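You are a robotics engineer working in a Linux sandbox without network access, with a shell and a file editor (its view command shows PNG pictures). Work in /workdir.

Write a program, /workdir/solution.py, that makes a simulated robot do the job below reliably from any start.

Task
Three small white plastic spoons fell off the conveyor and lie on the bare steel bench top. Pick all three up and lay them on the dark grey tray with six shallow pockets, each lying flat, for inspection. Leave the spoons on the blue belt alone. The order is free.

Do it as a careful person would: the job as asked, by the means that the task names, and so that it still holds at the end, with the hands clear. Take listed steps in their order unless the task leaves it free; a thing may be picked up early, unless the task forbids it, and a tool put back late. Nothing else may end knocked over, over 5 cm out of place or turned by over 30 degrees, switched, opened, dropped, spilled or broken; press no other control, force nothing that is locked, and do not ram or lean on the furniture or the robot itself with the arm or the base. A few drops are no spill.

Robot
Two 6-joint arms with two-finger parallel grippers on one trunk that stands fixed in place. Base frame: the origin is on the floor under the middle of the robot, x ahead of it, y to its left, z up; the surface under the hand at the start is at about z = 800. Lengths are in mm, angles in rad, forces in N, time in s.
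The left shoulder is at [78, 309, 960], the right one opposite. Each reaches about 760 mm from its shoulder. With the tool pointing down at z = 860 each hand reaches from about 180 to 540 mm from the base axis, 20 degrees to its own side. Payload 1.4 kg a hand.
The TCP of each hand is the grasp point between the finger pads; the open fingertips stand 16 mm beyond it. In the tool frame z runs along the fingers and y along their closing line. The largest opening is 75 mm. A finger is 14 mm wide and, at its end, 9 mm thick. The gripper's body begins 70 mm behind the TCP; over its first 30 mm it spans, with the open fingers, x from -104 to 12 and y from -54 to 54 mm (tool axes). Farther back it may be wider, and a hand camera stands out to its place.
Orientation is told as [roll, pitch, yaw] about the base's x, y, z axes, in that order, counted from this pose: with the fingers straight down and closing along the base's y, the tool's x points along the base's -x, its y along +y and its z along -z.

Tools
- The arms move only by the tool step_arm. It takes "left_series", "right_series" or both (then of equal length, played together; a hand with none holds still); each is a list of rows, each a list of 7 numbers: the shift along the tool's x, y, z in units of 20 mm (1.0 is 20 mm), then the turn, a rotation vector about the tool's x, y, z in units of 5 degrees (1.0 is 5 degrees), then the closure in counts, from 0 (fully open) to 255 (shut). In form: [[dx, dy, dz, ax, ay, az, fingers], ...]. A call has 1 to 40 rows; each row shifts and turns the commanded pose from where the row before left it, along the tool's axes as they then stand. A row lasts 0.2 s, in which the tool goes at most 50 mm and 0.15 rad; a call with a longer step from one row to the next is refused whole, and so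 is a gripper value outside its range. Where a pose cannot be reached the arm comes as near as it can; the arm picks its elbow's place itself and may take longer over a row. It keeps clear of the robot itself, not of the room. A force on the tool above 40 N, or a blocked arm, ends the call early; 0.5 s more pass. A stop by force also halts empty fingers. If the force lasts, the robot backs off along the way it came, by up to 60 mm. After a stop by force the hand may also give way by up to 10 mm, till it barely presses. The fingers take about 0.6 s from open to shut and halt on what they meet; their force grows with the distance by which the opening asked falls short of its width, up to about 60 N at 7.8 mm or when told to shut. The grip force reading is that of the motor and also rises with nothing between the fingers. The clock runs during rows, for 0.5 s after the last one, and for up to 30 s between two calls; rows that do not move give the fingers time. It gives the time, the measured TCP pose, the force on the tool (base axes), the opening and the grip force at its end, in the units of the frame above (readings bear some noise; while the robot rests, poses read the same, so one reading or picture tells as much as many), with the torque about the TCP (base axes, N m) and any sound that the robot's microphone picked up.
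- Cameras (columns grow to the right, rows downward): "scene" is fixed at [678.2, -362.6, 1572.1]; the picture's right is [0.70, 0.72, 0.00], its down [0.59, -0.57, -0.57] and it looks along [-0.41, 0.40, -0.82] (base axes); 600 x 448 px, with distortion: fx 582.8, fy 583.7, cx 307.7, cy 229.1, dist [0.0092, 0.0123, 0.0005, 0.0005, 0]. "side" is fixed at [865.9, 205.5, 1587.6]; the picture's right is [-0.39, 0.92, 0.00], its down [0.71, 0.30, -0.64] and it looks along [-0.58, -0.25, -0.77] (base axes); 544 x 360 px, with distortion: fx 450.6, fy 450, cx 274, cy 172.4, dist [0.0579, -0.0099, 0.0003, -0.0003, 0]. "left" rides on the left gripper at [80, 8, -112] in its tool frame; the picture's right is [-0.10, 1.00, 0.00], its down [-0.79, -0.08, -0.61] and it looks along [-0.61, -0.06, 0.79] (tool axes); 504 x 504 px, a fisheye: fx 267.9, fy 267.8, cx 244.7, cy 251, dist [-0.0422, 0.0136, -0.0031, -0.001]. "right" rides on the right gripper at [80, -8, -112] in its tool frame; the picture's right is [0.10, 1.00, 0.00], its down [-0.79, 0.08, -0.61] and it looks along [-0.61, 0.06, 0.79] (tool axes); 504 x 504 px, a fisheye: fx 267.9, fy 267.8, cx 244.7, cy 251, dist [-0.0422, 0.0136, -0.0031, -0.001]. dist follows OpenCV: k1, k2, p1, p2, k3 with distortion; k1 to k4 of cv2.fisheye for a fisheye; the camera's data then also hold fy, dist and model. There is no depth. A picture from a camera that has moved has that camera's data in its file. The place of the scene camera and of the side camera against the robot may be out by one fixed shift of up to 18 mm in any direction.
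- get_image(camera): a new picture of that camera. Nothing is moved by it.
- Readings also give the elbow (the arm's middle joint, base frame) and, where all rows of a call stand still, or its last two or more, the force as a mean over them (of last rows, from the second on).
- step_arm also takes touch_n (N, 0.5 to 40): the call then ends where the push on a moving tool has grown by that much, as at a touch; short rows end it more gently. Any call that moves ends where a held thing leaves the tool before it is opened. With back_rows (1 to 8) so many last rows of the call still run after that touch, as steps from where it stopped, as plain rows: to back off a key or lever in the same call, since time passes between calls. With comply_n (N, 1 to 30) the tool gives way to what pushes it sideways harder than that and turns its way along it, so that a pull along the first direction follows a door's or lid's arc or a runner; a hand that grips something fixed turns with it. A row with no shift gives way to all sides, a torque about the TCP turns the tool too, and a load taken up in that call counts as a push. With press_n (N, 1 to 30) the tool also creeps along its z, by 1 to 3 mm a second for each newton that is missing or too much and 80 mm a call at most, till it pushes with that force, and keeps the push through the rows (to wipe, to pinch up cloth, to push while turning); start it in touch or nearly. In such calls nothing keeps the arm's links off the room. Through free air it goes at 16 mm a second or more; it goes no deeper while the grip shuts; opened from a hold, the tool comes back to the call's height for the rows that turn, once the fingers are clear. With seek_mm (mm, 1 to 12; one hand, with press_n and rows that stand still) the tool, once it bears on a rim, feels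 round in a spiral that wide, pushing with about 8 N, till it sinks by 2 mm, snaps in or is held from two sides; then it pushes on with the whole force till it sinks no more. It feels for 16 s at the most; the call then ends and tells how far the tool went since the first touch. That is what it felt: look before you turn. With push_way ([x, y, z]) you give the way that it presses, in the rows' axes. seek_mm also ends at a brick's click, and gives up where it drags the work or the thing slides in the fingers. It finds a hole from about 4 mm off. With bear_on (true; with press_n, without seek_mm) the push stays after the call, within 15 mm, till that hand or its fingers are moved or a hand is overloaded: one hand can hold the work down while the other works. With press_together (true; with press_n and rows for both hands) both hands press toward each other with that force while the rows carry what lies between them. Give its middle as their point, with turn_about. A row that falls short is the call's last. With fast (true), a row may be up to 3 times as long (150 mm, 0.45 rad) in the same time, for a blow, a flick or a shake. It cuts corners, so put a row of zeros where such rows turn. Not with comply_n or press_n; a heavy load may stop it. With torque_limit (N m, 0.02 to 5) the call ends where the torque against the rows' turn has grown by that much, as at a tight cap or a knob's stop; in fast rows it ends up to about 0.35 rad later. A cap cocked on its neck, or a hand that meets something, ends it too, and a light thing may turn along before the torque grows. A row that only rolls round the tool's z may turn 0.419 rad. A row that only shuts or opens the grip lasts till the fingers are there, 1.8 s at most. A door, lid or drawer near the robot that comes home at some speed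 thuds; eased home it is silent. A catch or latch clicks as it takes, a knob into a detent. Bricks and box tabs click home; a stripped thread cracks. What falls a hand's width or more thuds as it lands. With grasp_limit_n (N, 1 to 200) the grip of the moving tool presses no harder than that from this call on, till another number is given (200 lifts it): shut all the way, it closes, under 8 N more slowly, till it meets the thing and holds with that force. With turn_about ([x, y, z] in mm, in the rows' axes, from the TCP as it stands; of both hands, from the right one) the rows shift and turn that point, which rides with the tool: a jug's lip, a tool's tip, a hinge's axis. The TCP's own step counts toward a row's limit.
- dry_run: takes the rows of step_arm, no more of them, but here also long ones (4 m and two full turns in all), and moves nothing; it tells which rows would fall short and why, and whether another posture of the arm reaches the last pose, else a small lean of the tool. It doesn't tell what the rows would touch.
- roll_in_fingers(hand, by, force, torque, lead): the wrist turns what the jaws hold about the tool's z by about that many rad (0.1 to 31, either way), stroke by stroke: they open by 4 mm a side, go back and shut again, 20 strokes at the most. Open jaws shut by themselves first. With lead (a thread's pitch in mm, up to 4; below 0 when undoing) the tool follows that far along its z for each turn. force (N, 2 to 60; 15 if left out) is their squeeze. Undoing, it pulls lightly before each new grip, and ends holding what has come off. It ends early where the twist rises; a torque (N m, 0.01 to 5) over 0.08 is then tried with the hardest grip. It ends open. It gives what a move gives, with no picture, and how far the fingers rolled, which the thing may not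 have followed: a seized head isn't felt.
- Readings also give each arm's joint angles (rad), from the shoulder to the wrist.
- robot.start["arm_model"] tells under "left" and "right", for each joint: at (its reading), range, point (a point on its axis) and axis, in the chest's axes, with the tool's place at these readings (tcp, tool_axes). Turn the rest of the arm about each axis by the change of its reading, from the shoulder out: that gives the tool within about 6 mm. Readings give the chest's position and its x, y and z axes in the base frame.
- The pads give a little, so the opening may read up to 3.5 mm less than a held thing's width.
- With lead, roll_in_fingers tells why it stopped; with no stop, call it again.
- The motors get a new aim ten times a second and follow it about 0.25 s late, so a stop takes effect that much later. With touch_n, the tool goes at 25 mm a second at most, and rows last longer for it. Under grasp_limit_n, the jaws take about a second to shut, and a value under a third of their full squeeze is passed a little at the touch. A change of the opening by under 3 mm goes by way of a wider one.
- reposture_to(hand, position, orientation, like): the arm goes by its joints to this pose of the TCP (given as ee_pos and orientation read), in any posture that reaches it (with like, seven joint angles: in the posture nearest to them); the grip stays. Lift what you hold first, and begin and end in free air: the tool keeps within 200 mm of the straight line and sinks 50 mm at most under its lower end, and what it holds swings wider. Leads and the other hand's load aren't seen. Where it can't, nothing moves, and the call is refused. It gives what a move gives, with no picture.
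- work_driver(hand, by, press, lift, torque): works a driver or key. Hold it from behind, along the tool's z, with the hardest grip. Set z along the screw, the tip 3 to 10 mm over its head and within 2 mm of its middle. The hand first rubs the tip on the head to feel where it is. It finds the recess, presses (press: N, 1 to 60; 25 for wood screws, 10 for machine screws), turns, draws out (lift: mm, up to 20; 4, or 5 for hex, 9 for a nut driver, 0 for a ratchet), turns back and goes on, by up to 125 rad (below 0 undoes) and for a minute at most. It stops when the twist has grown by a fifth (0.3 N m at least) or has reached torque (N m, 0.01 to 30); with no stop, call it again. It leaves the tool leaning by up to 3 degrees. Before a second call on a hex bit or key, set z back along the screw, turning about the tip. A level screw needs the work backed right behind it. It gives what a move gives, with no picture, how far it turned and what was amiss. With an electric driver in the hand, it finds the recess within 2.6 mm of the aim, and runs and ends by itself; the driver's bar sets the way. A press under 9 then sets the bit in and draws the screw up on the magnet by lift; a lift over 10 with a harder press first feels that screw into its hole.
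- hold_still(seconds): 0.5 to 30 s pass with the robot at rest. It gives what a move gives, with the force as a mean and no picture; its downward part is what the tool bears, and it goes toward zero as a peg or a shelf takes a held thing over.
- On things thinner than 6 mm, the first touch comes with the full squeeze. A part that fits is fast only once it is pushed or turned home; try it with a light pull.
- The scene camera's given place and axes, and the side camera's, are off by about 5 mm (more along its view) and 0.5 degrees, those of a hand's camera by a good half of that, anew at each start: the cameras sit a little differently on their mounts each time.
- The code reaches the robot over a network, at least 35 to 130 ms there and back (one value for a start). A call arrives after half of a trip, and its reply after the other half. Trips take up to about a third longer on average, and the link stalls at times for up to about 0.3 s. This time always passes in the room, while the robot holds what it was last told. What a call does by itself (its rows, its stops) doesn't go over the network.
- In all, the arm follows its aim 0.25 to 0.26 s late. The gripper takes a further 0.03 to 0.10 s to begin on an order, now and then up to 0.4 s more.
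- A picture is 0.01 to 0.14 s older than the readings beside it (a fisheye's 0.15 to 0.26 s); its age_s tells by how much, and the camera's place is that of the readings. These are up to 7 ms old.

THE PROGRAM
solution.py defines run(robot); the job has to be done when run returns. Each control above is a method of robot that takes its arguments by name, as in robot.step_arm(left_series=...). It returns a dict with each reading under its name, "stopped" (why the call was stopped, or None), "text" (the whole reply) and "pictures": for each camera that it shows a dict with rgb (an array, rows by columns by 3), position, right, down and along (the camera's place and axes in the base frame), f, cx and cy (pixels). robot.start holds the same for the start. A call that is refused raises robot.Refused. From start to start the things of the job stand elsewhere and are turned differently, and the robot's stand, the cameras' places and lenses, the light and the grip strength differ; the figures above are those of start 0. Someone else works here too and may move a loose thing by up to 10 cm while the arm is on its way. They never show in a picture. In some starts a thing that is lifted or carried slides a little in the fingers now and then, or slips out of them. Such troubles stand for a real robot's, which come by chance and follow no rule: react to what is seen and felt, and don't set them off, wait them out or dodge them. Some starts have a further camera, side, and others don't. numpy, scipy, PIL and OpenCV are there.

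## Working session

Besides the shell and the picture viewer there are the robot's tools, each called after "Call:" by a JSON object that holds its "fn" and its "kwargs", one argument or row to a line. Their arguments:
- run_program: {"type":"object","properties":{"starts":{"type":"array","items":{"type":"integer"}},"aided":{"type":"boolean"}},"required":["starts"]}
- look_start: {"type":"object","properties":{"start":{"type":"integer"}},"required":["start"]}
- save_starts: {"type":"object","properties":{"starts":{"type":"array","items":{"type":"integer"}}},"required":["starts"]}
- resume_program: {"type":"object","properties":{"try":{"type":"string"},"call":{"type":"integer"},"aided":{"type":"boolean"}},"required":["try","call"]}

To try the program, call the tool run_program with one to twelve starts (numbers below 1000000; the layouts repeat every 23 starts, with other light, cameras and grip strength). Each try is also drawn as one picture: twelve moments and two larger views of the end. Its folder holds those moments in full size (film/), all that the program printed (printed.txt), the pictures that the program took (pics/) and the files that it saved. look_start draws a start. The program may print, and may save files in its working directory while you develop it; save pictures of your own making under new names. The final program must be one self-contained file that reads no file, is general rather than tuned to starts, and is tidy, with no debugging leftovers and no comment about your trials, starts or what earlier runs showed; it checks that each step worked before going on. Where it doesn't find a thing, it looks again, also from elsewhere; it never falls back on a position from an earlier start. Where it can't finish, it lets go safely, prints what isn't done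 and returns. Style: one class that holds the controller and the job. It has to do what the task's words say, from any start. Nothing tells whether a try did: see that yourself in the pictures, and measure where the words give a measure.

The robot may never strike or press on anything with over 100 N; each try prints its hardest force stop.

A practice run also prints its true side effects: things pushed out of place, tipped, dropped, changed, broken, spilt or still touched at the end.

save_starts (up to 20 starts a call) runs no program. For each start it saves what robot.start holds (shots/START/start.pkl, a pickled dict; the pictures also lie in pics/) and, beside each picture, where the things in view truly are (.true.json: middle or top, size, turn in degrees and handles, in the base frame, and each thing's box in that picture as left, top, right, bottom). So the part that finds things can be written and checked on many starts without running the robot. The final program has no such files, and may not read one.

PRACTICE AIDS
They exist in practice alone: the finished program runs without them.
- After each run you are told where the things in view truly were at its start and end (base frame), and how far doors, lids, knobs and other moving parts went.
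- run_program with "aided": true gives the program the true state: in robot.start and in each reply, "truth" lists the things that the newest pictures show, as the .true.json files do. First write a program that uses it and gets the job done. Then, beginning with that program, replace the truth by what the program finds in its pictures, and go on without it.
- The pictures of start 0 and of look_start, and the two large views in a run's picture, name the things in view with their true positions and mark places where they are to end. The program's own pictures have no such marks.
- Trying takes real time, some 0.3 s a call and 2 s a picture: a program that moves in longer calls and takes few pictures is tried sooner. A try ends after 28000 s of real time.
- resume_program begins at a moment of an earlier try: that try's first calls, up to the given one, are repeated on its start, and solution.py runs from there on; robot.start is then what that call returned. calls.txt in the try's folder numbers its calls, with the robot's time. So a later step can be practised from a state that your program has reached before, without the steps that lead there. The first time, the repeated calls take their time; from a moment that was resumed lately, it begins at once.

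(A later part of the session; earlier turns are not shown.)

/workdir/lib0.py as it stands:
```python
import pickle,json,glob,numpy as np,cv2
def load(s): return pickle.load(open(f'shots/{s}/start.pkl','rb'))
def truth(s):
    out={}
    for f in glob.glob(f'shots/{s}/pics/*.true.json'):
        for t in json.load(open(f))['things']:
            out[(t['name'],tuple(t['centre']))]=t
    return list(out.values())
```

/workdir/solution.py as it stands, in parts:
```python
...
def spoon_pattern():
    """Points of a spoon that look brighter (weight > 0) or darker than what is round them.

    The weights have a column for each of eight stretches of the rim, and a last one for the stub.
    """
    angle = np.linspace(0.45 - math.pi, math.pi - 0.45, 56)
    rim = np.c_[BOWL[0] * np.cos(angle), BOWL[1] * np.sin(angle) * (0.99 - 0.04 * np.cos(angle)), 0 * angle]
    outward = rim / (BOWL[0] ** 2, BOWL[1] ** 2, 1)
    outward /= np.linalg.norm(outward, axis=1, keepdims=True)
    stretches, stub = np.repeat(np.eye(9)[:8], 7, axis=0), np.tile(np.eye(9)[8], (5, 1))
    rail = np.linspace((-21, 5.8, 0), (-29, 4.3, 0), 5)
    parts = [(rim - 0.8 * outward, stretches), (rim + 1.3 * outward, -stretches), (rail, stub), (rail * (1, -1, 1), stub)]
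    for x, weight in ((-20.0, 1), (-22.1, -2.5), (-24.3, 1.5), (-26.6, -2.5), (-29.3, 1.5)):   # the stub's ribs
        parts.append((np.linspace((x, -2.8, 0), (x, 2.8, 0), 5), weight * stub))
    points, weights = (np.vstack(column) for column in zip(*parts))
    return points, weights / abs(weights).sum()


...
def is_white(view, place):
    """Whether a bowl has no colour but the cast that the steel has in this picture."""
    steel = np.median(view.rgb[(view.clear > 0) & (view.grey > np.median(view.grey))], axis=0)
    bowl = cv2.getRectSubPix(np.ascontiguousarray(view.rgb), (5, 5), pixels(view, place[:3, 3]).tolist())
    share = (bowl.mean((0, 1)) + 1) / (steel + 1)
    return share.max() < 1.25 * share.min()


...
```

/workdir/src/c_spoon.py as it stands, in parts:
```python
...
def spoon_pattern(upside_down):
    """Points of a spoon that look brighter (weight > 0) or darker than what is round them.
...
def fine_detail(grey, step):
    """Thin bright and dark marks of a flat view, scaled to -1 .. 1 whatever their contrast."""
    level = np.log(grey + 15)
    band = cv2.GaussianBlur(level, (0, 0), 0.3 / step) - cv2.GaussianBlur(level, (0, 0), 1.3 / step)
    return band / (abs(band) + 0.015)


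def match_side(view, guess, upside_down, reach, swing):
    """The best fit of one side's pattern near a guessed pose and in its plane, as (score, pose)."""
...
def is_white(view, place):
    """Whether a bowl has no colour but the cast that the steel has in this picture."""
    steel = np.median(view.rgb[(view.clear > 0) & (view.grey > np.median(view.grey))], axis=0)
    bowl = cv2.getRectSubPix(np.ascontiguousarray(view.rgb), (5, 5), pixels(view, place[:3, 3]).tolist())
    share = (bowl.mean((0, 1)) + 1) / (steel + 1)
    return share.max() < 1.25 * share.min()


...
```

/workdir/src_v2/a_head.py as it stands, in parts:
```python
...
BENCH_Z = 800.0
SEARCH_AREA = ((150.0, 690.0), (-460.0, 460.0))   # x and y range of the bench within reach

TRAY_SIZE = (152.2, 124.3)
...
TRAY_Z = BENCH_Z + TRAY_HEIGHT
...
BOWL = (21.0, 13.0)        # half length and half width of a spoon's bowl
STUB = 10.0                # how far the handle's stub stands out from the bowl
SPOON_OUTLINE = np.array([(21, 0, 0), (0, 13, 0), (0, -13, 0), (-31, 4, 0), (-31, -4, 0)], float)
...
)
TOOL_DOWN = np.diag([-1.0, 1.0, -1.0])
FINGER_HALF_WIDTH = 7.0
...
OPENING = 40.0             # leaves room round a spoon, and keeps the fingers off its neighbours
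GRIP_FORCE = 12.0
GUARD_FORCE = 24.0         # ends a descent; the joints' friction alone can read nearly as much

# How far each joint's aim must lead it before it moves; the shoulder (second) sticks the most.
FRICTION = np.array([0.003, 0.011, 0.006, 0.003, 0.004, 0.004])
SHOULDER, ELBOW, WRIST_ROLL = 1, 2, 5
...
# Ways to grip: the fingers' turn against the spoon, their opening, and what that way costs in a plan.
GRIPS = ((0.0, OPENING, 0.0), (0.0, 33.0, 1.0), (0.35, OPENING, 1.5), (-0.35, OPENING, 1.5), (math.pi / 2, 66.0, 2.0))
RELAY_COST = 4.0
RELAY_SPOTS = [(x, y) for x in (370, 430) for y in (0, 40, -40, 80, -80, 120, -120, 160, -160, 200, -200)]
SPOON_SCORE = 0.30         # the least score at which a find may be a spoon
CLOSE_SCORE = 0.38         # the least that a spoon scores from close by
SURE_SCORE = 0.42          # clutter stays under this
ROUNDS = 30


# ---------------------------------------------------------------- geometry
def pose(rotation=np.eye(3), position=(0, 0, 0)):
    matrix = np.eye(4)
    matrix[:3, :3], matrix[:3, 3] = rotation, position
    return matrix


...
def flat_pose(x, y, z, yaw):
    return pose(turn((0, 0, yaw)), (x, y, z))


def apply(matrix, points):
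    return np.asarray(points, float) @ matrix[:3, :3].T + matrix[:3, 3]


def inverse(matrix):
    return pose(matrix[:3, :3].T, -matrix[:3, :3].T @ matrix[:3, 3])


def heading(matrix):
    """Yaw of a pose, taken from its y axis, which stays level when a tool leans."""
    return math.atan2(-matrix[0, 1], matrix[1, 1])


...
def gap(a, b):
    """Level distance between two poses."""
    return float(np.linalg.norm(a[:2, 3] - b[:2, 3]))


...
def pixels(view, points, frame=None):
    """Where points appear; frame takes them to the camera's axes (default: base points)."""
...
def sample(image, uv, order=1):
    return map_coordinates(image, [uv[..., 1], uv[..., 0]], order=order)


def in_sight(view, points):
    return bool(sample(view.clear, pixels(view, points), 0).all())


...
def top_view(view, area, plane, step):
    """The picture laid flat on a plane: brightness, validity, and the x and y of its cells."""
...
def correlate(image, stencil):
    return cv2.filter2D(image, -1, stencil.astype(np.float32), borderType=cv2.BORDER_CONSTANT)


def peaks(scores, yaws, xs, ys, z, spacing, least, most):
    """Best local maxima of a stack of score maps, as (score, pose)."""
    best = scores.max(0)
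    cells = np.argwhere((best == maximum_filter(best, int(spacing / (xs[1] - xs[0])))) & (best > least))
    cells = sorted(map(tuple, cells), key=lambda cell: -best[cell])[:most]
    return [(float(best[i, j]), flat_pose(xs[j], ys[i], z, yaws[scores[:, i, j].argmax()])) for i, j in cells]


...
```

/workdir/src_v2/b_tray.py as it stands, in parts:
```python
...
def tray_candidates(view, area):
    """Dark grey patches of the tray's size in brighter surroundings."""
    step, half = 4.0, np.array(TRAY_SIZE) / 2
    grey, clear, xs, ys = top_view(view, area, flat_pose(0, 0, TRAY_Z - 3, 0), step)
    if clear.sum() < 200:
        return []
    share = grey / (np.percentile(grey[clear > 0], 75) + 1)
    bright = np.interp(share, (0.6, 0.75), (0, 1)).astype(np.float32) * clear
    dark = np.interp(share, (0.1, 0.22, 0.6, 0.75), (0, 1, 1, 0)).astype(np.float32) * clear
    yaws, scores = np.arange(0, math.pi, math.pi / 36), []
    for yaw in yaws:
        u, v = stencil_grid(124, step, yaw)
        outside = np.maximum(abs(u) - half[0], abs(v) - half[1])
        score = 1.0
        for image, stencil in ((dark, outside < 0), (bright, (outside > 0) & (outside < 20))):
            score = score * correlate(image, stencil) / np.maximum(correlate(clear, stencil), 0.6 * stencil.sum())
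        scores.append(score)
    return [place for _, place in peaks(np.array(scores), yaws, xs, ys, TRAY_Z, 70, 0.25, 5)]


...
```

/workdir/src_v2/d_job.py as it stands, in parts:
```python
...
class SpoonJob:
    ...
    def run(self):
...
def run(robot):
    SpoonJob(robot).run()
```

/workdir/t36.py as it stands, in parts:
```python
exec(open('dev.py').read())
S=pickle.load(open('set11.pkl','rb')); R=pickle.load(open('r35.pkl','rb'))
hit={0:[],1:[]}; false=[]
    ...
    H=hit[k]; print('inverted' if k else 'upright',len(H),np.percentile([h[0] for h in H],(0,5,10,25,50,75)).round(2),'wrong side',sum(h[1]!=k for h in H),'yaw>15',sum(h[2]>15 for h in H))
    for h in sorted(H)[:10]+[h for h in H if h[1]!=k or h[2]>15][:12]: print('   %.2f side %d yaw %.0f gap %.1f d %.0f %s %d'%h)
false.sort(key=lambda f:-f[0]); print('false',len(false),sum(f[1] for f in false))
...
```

View /workdir/v/a.png

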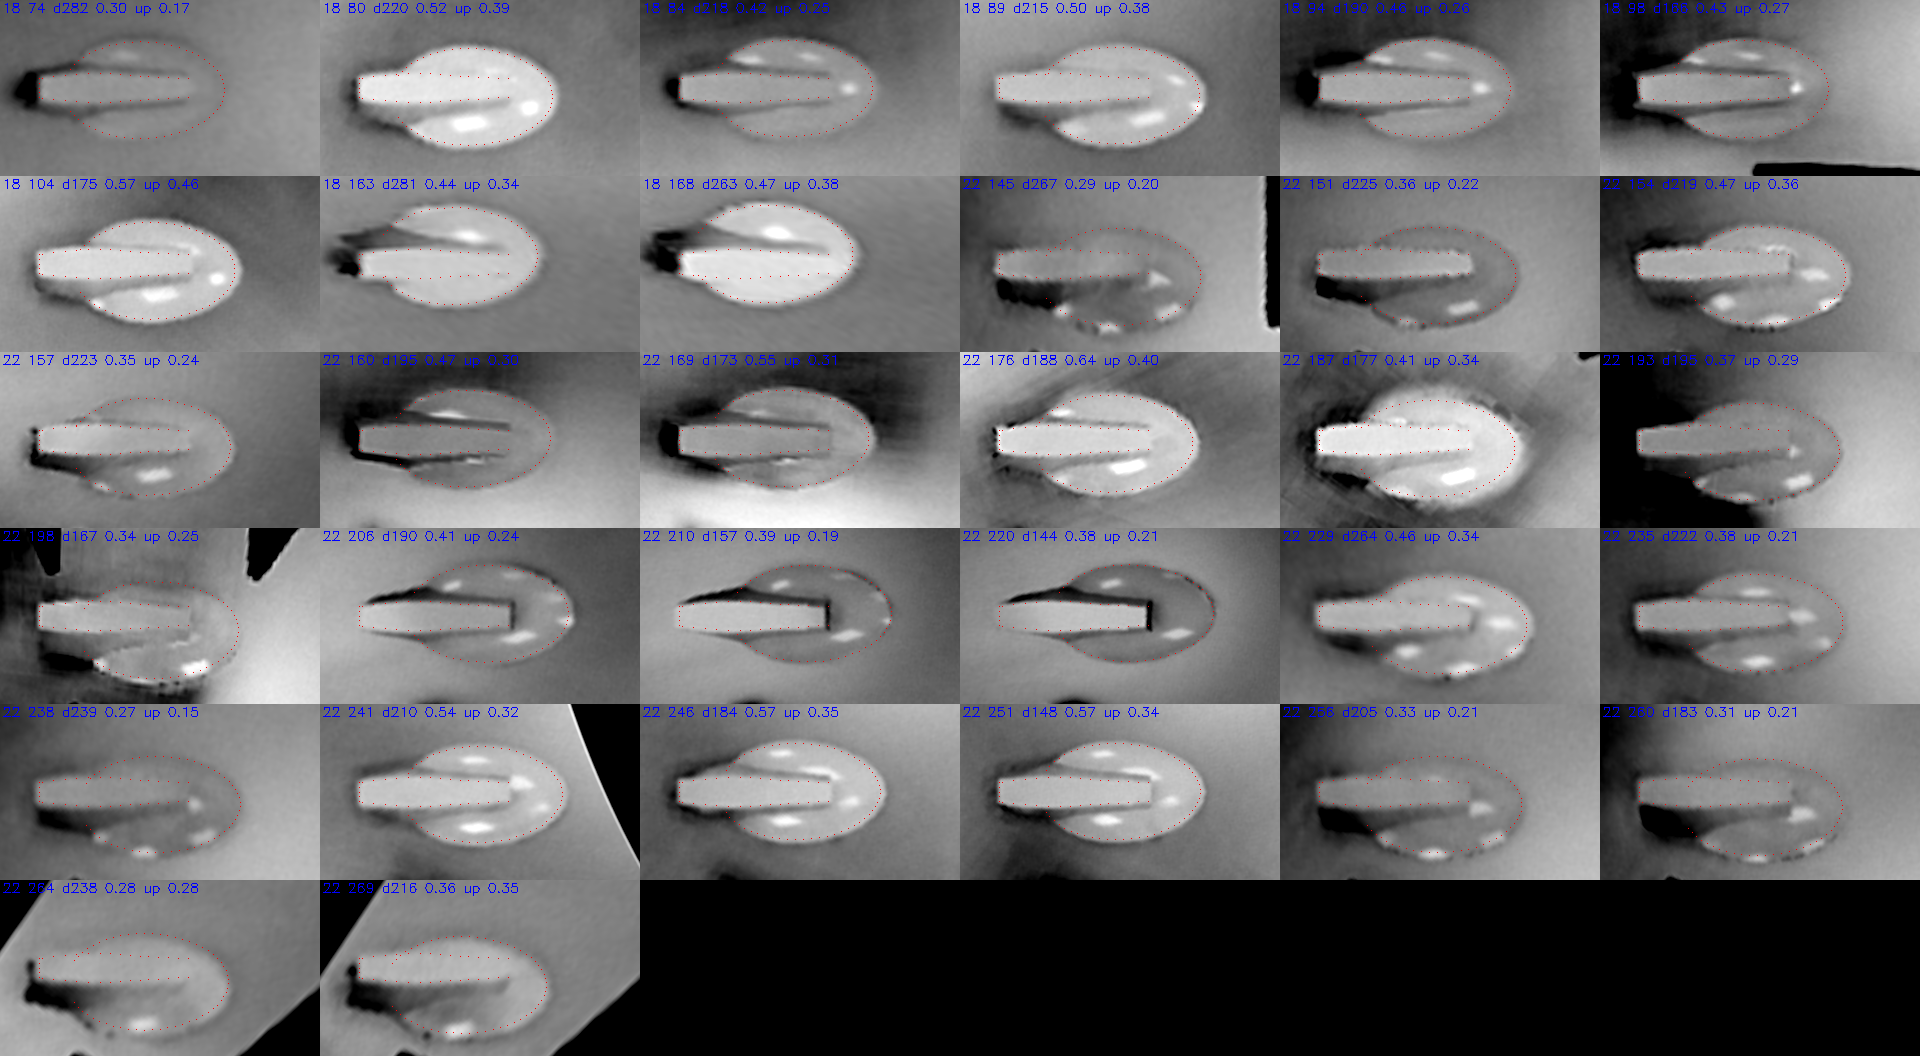

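View /workdir/v/b.png

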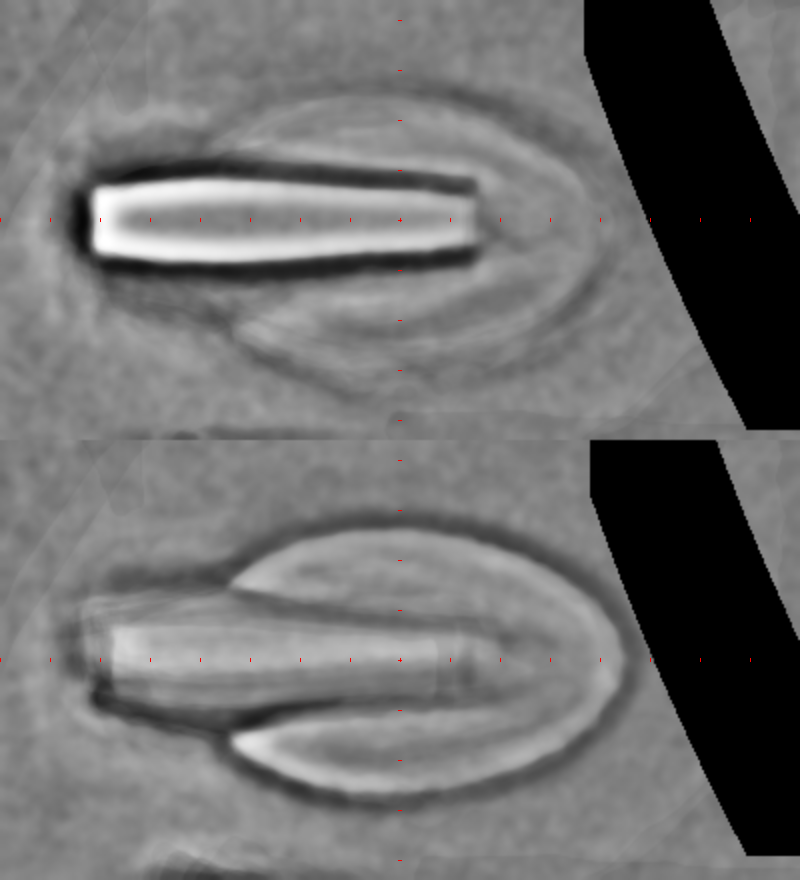

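```bash
cd /workdir && cat > t38.py <<'E'
exec(open('dev.py').read())
from multiprocessing import Pool
S=pickle.load(open('set11.pkl','rb'))
S=[v for i,v in enumerate(S) if any(s['tilt']>90 and in_sight(v,apply(s['P'],SPOON_OUTLINE*.8)) and np.linalg.norm(s['P'][:3,3]-v.pose[:3,3])<290 for s in v.spoons) or i%4==0]
def comps(v,Q,soft):
    step=.4; half=44
    level=np.log(top_view(v,[(-half,half)]*2,Q,step)[0]+15)
    band=cv2.GaussianBlur(level,(0,0),0.3/step)-cv2.GaussianBlur(level,(0,0),1.3/step); d=band/(abs(band)+soft)
    pts,w=spoon_pattern(True); eye=(inverse(Q)@v.pose)[:3,3]; q=pts[:,:2]-pts[:,2:]*eye[:2]/eye[2]+half
    return (sample(d,q/step)@w)/abs(w).sum(0)
def job(i):
    view=v=S[i]; t=v.tooltrue[:2,3]; z=805.5
    area=[(max(lo,a-170),min(hi,a+170)) for (lo,hi),a in zip(((150,620),(-460,460)),t)]
    step, radius = 0.9, 32
    area2 = [(low - radius, high + radius) for low, high in area]
    grey, clear, xs, ys = top_view(view, area2, flat_pose(0, 0, z, 0), step)
    detail = fine_detail(grey, step) * clear
    steel = np.percentile(view.grey[view.clear > 0], 70)
    pale = np.clip(5 * grey / steel - 2.3, 0, 1) * clear
    flaws = cv2.blur(1 - pale + 0.5 * abs(detail), (round(15 / step),) * 2)
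    yaws, middle, found = np.arange(-math.pi, math.pi, math.pi / 27), round(radius / step) + 1, []
    points, weights = spoon_pattern(True); w=weights[:,-1]/abs(weights[:,-1]).sum()
    scores = []
    for yaw in yaws:
        stencil = np.zeros((2 * middle + 1,) * 2)
        cells = np.round(apply(flat_pose(0, 0, 0, yaw), points) / step).astype(int) + middle
        np.add.at(stencil, (cells[:, 1], cells[:, 0]), w)
        scores.append(correlate(detail, stencil) - 0.6 * flaws)
    for rank,(c, place) in enumerate(peaks(np.array(scores), yaws, xs, ys, z, 40, 0.05, 9)):
        s,Q=max((match_side(view,p,True,4,.15) for p in (place,place@flat_pose(-23,0,0,math.pi))),key=lambda f:f[0])
        cell = (Q[None, :2, 3] - (xs[0], ys[0])) / step
        if is_white(view,Q): found.append(dict(c=c,rank=rank,s=s,Q=Q,fl=sample(flaws,cell)[0],k={so:comps(v,Q,so) for so in (.004,.008,.015)}))
    return found,area
if __name__=='__main__':
    cv2.setNumThreads(1); print(len(S))
    with Pool(2) as p: R=p.map(job,range(len(S)))
    pickle.dump((S,R),open('r38.pkl','wb'))
E
cat > t39.py <<'E'
exec(open('dev.py').read())
np.set_printoptions(precision=2,suppress=True,linewidth=200)
S,R=pickle.load(open('r38.pkl','rb')); T=[];F=[];miss=[]
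for v,(found,area) in zip(S,R):
    used=set()
    for s in v.spoons:
        m=[i for i,f in enumerate(found) if gap(f['Q'],s['P'])<30]; used|=set(m)
        if s['tilt']>175 and np.linalg.norm(s['P'][:3,3]-v.pose[:3,3])<290 and in_sight(v,apply(s['P'],SPOON_OUTLINE)) and all(lo<a<hi for (lo,hi),a in zip(area,s['P'][:2,3])):
            m=[found[i] for i in m if gap(found[i]['Q'],s['P'])<12 and abs(heading(inverse(s['P'])@found[i]['Q']))<.3]
            if m: T.append(m[0])
            else: miss.append((v.run[-2:],v.n))
    F+=[dict(f,v=v) for i,f in enumerate(found) if i not in used and not (abs((inverse(v.tray0)@f['Q'])[:2,3])<np.array(TRAY_SIZE)/2).all()]
print(len(T),len(F),'missed',miss,'ranks',[f['rank'] for f in T],'coarse',np.sort([f['c'] for f in T])[:6],'flaws',np.sort([f['fl'] for f in T])[-6:])
for so in (.004,.008,.015):
    def parts(f): k=f['k'][so]; return np.maximum(k[:8],-.7*k[:8]).mean(),k[8],max(f['fl']-.2,0)
    t=np.array([parts(f) for f in T]); f=np.array([parts(f) for f in F])
    print('soft',so,'true rim',np.percentile(t[:,0],(0,10,50)),'keel',np.percentile(t[:,1],(0,10,50)),'false rim',np.percentile(f[:,0],(50,90,100)),'keel',np.percentile(f[:,1],(50,90,100)))
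    for name,fn in (('.6/.4',lambda a:.6*a[:,0]+.4*a[:,1]-.5*a[:,2]),('.4/.6',lambda a:.4*a[:,0]+.6*a[:,1]-.5*a[:,2]),('.25/.75',lambda a:.25*a[:,0]+.75*a[:,1]-.5*a[:,2]),('geo',lambda a:np.sqrt(a[:,0]*np.maximum(a[:,1],0))-.5*a[:,2])):
        print('   ',name,'true',np.percentile(fn(t),(0,10,25,50)),'false top',np.sort(fn(f))[::-1][[0,1,2,4,9,19]])
E
time python t38.py && python t39.py
```

```text
125
30 644 missed [('18', 163), ('18', 168)] ranks [0, 0, 2, 2, 1, 1, 1, 0, 2, 2, 2, 0, 0, 0, 1, 1, 0, 0, 0, 0, 0, 0, 0, 0, 0, 0, 0, 0, 5, 4] coarse [0.22 0.23 0.26 0.26 0.27 0.29] flaws [0.22 0.23 0.23 0.24 0.25 0.26]
soft 0.004 true rim [0.25 0.31 0.48] keel [0.49 0.53 0.66] false rim [0.14 0.21 0.35] keel [0.44 0.53 0.79]
    .6/.4 true [0.41 0.44 0.48 0.54] false top [0.38 0.38 0.36 0.36 0.33 0.32]
    .4/.6 true [0.45 0.49 0.52 0.61] false top [0.48 0.47 0.46 0.44 0.41 0.38]
    .25/.75 true [0.46 0.52 0.55 0.61] false top [0.57 0.55 0.52 0.52 0.48 0.44]
    geo true [0.42 0.43 0.48 0.55] false top [0.37 0.36 0.35 0.35 0.33 0.31]
soft 0.008 true rim [0.18 0.24 0.4 ] keel [0.41 0.48 0.57] false rim [0.11 0.18 0.3 ] keel [0.41 0.48 0.73]
    .6/.4 true [0.33 0.35 0.42 0.46] false top [0.33 0.32 0.32 0.32 0.3  0.28]
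    .4/.6 true [0.37 0.43 0.44 0.51] false top [0.44 0.4  0.39 0.38 0.36 0.33]
    .25/.75 true [0.39 0.46 0.48 0.53] false top [0.52 0.46 0.45 0.45 0.42 0.39]
    geo true [0.33 0.36 0.43 0.46] false top [0.32 0.32 0.31 0.31 0.3  0.28]
soft 0.015 true rim [0.12 0.19 0.33] keel [0.33 0.4  0.48] false rim [0.1  0.16 0.28] keel [0.36 0.43 0.66]
    .6/.4 true [0.25 0.28 0.33 0.37] false top [0.3  0.29 0.28 0.27 0.26 0.24]
    .4/.6 true [0.29 0.34 0.37 0.42] false top [0.38 0.34 0.33 0.32 0.31 0.29]
    .25/.75 true [0.31 0.38 0.39 0.44] false top [0.46 0.39 0.37 0.37 0.35 0.34]
    geo true [0.25 0.28 0.34 0.38] false top [0.3  0.28 0.28 0.27 0.26 0.24]
real	2m25.229s
user	4m35.010s
sys	0m6.180s
```

```bash
cd /workdir && cat > src/c_spoon.py <<'E'


# ---------------------------------------------------------------- spoons
# A spoon's pose has its origin over the middle of the bowl, level with its top, and its x axis away from the stub.
# A flipped spoon lies on its rim and shows the keel that runs along its underside.

def spoon_pattern(flipped):
    """Points of a spoon that look brighter (weight > 0) or darker than what is round them.

    The weights have a column for each of eight stretches of the rim, and a last one for the ribbed stub or the keel.
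    """
    angle = np.linspace(0.45 - math.pi, math.pi - 0.45, 56)
    rim = np.c_[BOWL[0] * np.cos(angle), BOWL[1] * np.sin(angle) * (0.99 - 0.04 * np.cos(angle)), 0 * angle]
    outward = rim / (BOWL[0] ** 2, BOWL[1] ** 2, 1)
    outward /= np.linalg.norm(outward, axis=1, keepdims=True)
    if flipped:
        rim += 0.5 * outward - (0, 0, 5)
        lines = [((x0, side * (y0 + off)), (x1, side * (y1 + off)), weight)
                 for x0, y0, x1, y1 in ((-29.5, 3.5, -18, 4.4), (-15, 4.4, -5, 3.8), (-3, 3.7, 7, 3.1))
                 for off, weight in ((-0.9, 1.1), (0.9, -1.1)) for side in (-1, 1)]
        lines += [((x, -2.4), (x, 2.4), weight) for x, weight in ((-31.7, -1), (-29.9, 1))]
    else:
        lines = [((-21, 5.8 * side), (-29, 4.3 * side), 1) for side in (-1, 1)]
        lines += [((x, -2.8), (x, 2.8), weight)
                  for x, weight in ((-20.0, 1), (-22.1, -2.5), (-24.3, 1.5), (-26.6, -2.5), (-29.3, 1.5))]
    stretches, last = np.repeat(np.eye(9)[:8], 7, axis=0), np.tile(np.eye(9)[8], (5, 1))
    parts = [(rim - 0.8 * outward, stretches), (rim + 1.3 * outward, -stretches)]
    parts += [(np.linspace((*start, 0), (*end, 0), 5), weight * last) for start, end, weight in lines]
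    points, weights = (np.vstack(column) for column in zip(*parts))
    return points, weights / abs(weights).sum()


def fine_detail(grey, step, faint=0.015):
    """Thin bright and dark marks of a flat view, scaled to -1 .. 1 once their contrast is more than faint."""
    level = np.log(grey + 15)
    band = cv2.GaussianBlur(level, (0, 0), 0.3 / step) - cv2.GaussianBlur(level, (0, 0), 1.3 / step)
    return band / (abs(band) + faint)


def match_spoon(view, guess, flipped, reach=2.0, swing=0.15):
    """The spoon that fits best near a guessed pose and in its plane."""
    step, half = 0.4, reach + 42
    detail = fine_detail(top_view(view, [(-half, half)] * 2, guess, step)[0], step, 0.004 if flipped else 0.015)
    points, weights = spoon_pattern(flipped)
    eye = (inverse(guess) @ view.pose)[:3, 3]
    parallax = points[:, 2:] * eye[:2] / eye[2]
    best = np.zeros(3)
    for span, count in (((reach, reach, swing), 2 * round(reach) + 1), ((0.8, 0.8, 0.06), 7), ((0.2, 0.2, 0.02), 5)):
        xs, ys, yaws = (middle + np.linspace(-size, size, count) for middle, size in zip(best, span))
        shifts = np.stack(np.meshgrid(xs, ys), -1).reshape(-1, 1, 2)
        places = np.array([apply(flat_pose(half, half, 0, yaw), points)[:, :2] - parallax + shifts for yaw in yaws])
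        parts = sample(detail, places / step) @ weights
        rim = parts[..., :-1]      # where the steel glares, it is brighter than the bowl
        scores = np.maximum(rim, -0.7 * rim).sum(-1) + parts[..., -1]
        if flipped:                # both sides have a rim, so the keel has to show
            scores = np.minimum(scores, 2.8 * parts[..., -1])
        k, i = np.unravel_index(scores.argmax(), scores.shape)
        best = np.r_[shifts[i, 0], yaws[k]]
    return SimpleNamespace(score=float(scores.max()), pose=guess @ flat_pose(*best[:2], 0, best[2]), flipped=flipped)


def is_white(view, place):
    """Whether a bowl has no colour but the cast that the steel has in this picture."""
    steel = np.median(view.rgb[(view.clear > 0) & (view.grey > np.median(view.grey))], axis=0)
    bowl = cv2.getRectSubPix(np.ascontiguousarray(view.rgb), (5, 5), pixels(view, place[:3, 3]).tolist())
    share = (bowl.mean((0, 1)) + 1) / (steel + 1)
    return share.max() < 1.25 * share.min()


def top_stencil(flipped, radius, step, yaw):
    """The part of a spoon's pattern that is level with its top, drawn at this yaw."""
    points, weights = spoon_pattern(flipped)
    points, weights = points[points[:, 2] == 0], weights[points[:, 2] == 0].sum(1)
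    middle = round(radius / step)
    cells = np.round(apply(flat_pose(0, 0, 0, yaw), points) / step).astype(int) + middle
    stencil = np.zeros((2 * middle + 1,) * 2)
    np.add.at(stencil, (cells[:, 1], cells[:, 0]), weights / abs(weights).sum())
    return stencil


def find_spoons(view, area, z):
    """Pale things with a spoon's pattern whose top lies at height z, best first."""
    step, radius = 0.9, 33
    area = [(low - radius, high + radius) for low, high in area]
    grey, clear, xs, ys = top_view(view, area, flat_pose(0, 0, z, 0), step)
    detail = fine_detail(grey, step) * clear
    steel = np.percentile(view.grey[view.clear > 0], 70)
    pale = np.clip(5 * grey / steel - 2.3, 0, 1) * clear
    flaws = cv2.blur(1 - pale + 0.5 * abs(detail), (round(15 / step),) * 2)
    yaws, found = np.arange(-math.pi, math.pi, math.pi / 27), []
    for flipped in (False, True):
        scores = np.array([correlate(detail, top_stencil(flipped, radius, step, yaw)) for yaw in yaws])
        for place in peaks(scores - (0.6 if flipped else 0.4) * flaws, yaws, xs, ys, z, 40, 0.1, 7):
            if flipped:            # a keel looks the same from both ends
                found += [match_spoon(view, place @ end, True, 3) for end in (np.eye(4), flat_pose(-23, 0, 0, math.pi))]
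            else:
                found.append(match_spoon(view, place, False))
    for spoon in found:
        spoon.score -= 0.5 * max(sample(flaws, (spoon.pose[None, :2, 3] - (xs[0], ys[0])) / step)[0] - 0.2, 0)
    spoons = []
    for spoon in sorted(found, key=lambda spoon: -spoon.score):
        apart = all(gap(spoon.pose @ part, better.pose @ part) > 12
                    for better in spoons for part in (np.eye(4), flat_pose(-BOWL[0] - STUB / 2, 0, 0, 0)))
        if apart and spoon.score > SPOON_SCORE and is_white(view, spoon.pose):
            spoons.append(spoon)
    return spoons
E
python - <<'E'
import re
p='/workdir/src/a_head.py'; s=open(p).read()
s=s.replace('''    """Best local maxima of a stack of score maps, as (score, pose)."""''','''    """The poses at the best local maxima of a stack of score maps, one for each yaw."""''')
s=s.replace('''return [(float(best[i, j]), flat_pose(xs[j], ys[i], z, yaws[scores[:, i, j].argmax()])) for i, j in cells]''','''return [flat_pose(xs[j], ys[i], z, yaws[scores[:, i, j].argmax()]) for i, j in cells]''')
s=s.replace('''SEARCH_AREA = ((150.0, 690.0), (-460.0, 460.0))   # x and y range of the bench within reach
''','''SEARCH_AREA = ((150.0, 660.0), (-460.0, 460.0))   # x and y range of the bench within reach
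MIDDLE = (370.0, 440.0)    # x range that is well clear of both the bench's edge and the conveyor
CONVEYOR_X = 525.0         # the conveyor's end may stand this near,
CONVEYOR_GAP = 72.0        # but no nearer than this behind a thing on the bench;
CONVEYOR_Z = 955.0         # over this height the hand is clear of it
''')
s=s.replace('''TOOL_DOWN = np.diag''','''HAND_CORNERS = np.array([(x, side * y, z) for side in (-1, 1) for x, y, z in (
    (-9, 24, 16), (-33, 24, -16), (-60, 24, -55), (-104, 54, -70), (-104, 54, -100), (12, 54, -70), (100, 25, -112))])
TOOL_DOWN = np.diag''')
s=s.replace('''GUARD_FORCE = 24.0         # ends a descent; the joints' friction alone can read nearly as much
''','''GUARD_FORCE = 24.0         # ends a descent; the joints' friction alone can read nearly as much
SLIDE_FORCE = 2.0
BUMP_TORQUE = 0.8          # N m; more than the fingertips can cause, so the gripper's body has met something
''')
s=s.replace('''GRIPS = ((0.0, OPENING, 0.0), (0.0, 33.0, 1.0), (0.35, OPENING, 1.5), (-0.35, OPENING, 1.5), (math.pi / 2, 66.0, 2.0))
RELAY_COST = 4.0
RELAY_SPOTS = [(x, y) for x in (370, 430) for y in (0, 40, -40, 80, -80, 120, -120, 160, -160, 200, -200)]
''','''GRIPS = ((0.0, OPENING, 0.0), (0.35, OPENING, 2.0), (-0.35, OPENING, 2.0), (math.pi / 2, 66.0, 2.5))
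RELAY_COST = 4.0
''')
s=s.replace('''ROUNDS = 30
''','''ROUNDS = 30
NUDGES = 6
''')
open(p,'w').write(s)
p='/workdir/src/b_tray.py'; s=open(p).read()
s=s.replace("return [place for _, place in peaks(np.array(scores), yaws, xs, ys, TRAY_Z, 70, 0.25, 5)]","return peaks(np.array(scores), yaws, xs, ys, TRAY_Z, 70, 0.25, 5)")
open(p,'w').write(s)
E
cat > t35.py <<'E'
exec(open('dev.py').read())
from multiprocessing import Pool
S=pickle.load(open('r38.pkl','rb'))[0]
def job(i):
    v=S[i]; t=v.tooltrue[:2,3]
    area=[(max(lo,a-170),min(hi,a+170)) for (lo,hi),a in zip(((150,620),(-460,460)),t)]
    t0=time.process_time(); F=[(f.score,f.pose,f.flipped) for f in find_spoons(v,area,805.5)]; return F,area,time.process_time()-t0
if __name__=='__main__':
    cv2.setNumThreads(1)
    with Pool(2) as p: R=p.map(job,range(len(S)))
    pickle.dump(R,open('r35.pkl','wb')); print('cpu',np.mean([r[2] for r in R]))
E
sed -i "s/S=pickle.load(open('set11.pkl','rb')); R=/S=pickle.load(open('r38.pkl','rb'))[0]; R=/; s/sorted(H)\[:10\]+\[h for h in H if h\[1\]!=k or h\[2\]>15\]\[:12\]/sorted(H)[:14*k+3]+[h for h in H if h[0] and (h[1]!=k or h[2]>15) and (k or h[1])][:12]/" t36.py; sed -i "s/^ims=\[\]/print([f[:5] for f in false[:10]]); ims=[]/" t36.py; time python t35.py && python t36.py
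```

```text
cpu 3.070622299672
upright 127 [0.48 0.53 0.56 0.6  0.67 0.76] wrong side 0 yaw>15 22
   0.48 side 0 yaw 3 gap 9.4 d 247 start13 63
   0.49 side 0 yaw 0 gap 2.8 d 272 start22 154
   0.50 side 0 yaw 164 gap 6.0 d 253 _start2 204
inverted 55 [0.   0.   0.33 0.4  0.48 0.56] wrong side 9 yaw>15 2
   0.00 side -1 yaw 0 gap 0.0 d 207 _start2 138
   0.00 side -1 yaw 0 gap 0.0 d 240 _start2 235
   0.00 side -1 yaw 0 gap 0.0 d 252 _start2 232
   0.00 side -1 yaw 0 gap 0.0 d 258 _start2 186
   0.00 side -1 yaw 0 gap 0.0 d 265 _start2 152
   0.32 side 1 yaw 12 gap 10.4 d 196 _start2 147
   0.34 side 0 yaw 4 gap 5.8 d 281 start18 163
   0.37 side 0 yaw 174 gap 5.2 d 227 _start2 182
   0.39 side 1 yaw 5 gap 3.0 d 211 _start2 160
   0.39 side 0 yaw 2 gap 1.3 d 221 _start2 204
   0.40 side 1 yaw 2 gap 3.7 d 239 start22 238
   0.40 side 1 yaw 0 gap 2.7 d 144 start22 220
   0.40 side 1 yaw 5 gap 8.4 d 239 _start2 299
   0.40 side 1 yaw 5 gap 11.5 d 169 _start2 106
   0.40 side 1 yaw 0 gap 3.1 d 267 start22 145
   0.41 side 0 yaw 177 gap 9.2 d 278 _start2 246
   0.42 side 1 yaw 2 gap 1.0 d 263 _start2 113
   0.34 side 0 yaw 4 gap 5.8 d 281 start18 163
   0.37 side 0 yaw 174 gap 5.2 d 227 _start2 182
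   0.39 side 0 yaw 2 gap 1.3 d 221 _start2 204
   0.41 side 0 yaw 177 gap 9.2 d 278 _start2 246
false 57 41
[(np.float32(0.4), True, array([ 599., -123.]), 'start19', 44), (np.float32(0.4), True, array([ 246., -103.]), 'start21', 154), (np.float32(0.39), True, array([ 598., -103.]), 'start19', 76), (np.float32(0.37), True, array([ 600., -102.]), 'start19', 44), (0.37, False, array([ 547., -187.]), '_start2', 52), (np.float32(0.36), True, array([ 539., -107.]), 'start22', 193), (0.35, False, array([202., -15.]), '_start2', 179), (np.float32(0.34), True, array([216., -14.]), 'start22', 145), (np.float32(0.34), True, array([540., -82.]), 'start22', 193), (np.float32(0.34), True, array([ 591., -146.]), '_start2', 52)]
real	3m18.192s
user	6m11.087s
sys	0m14.564s
```

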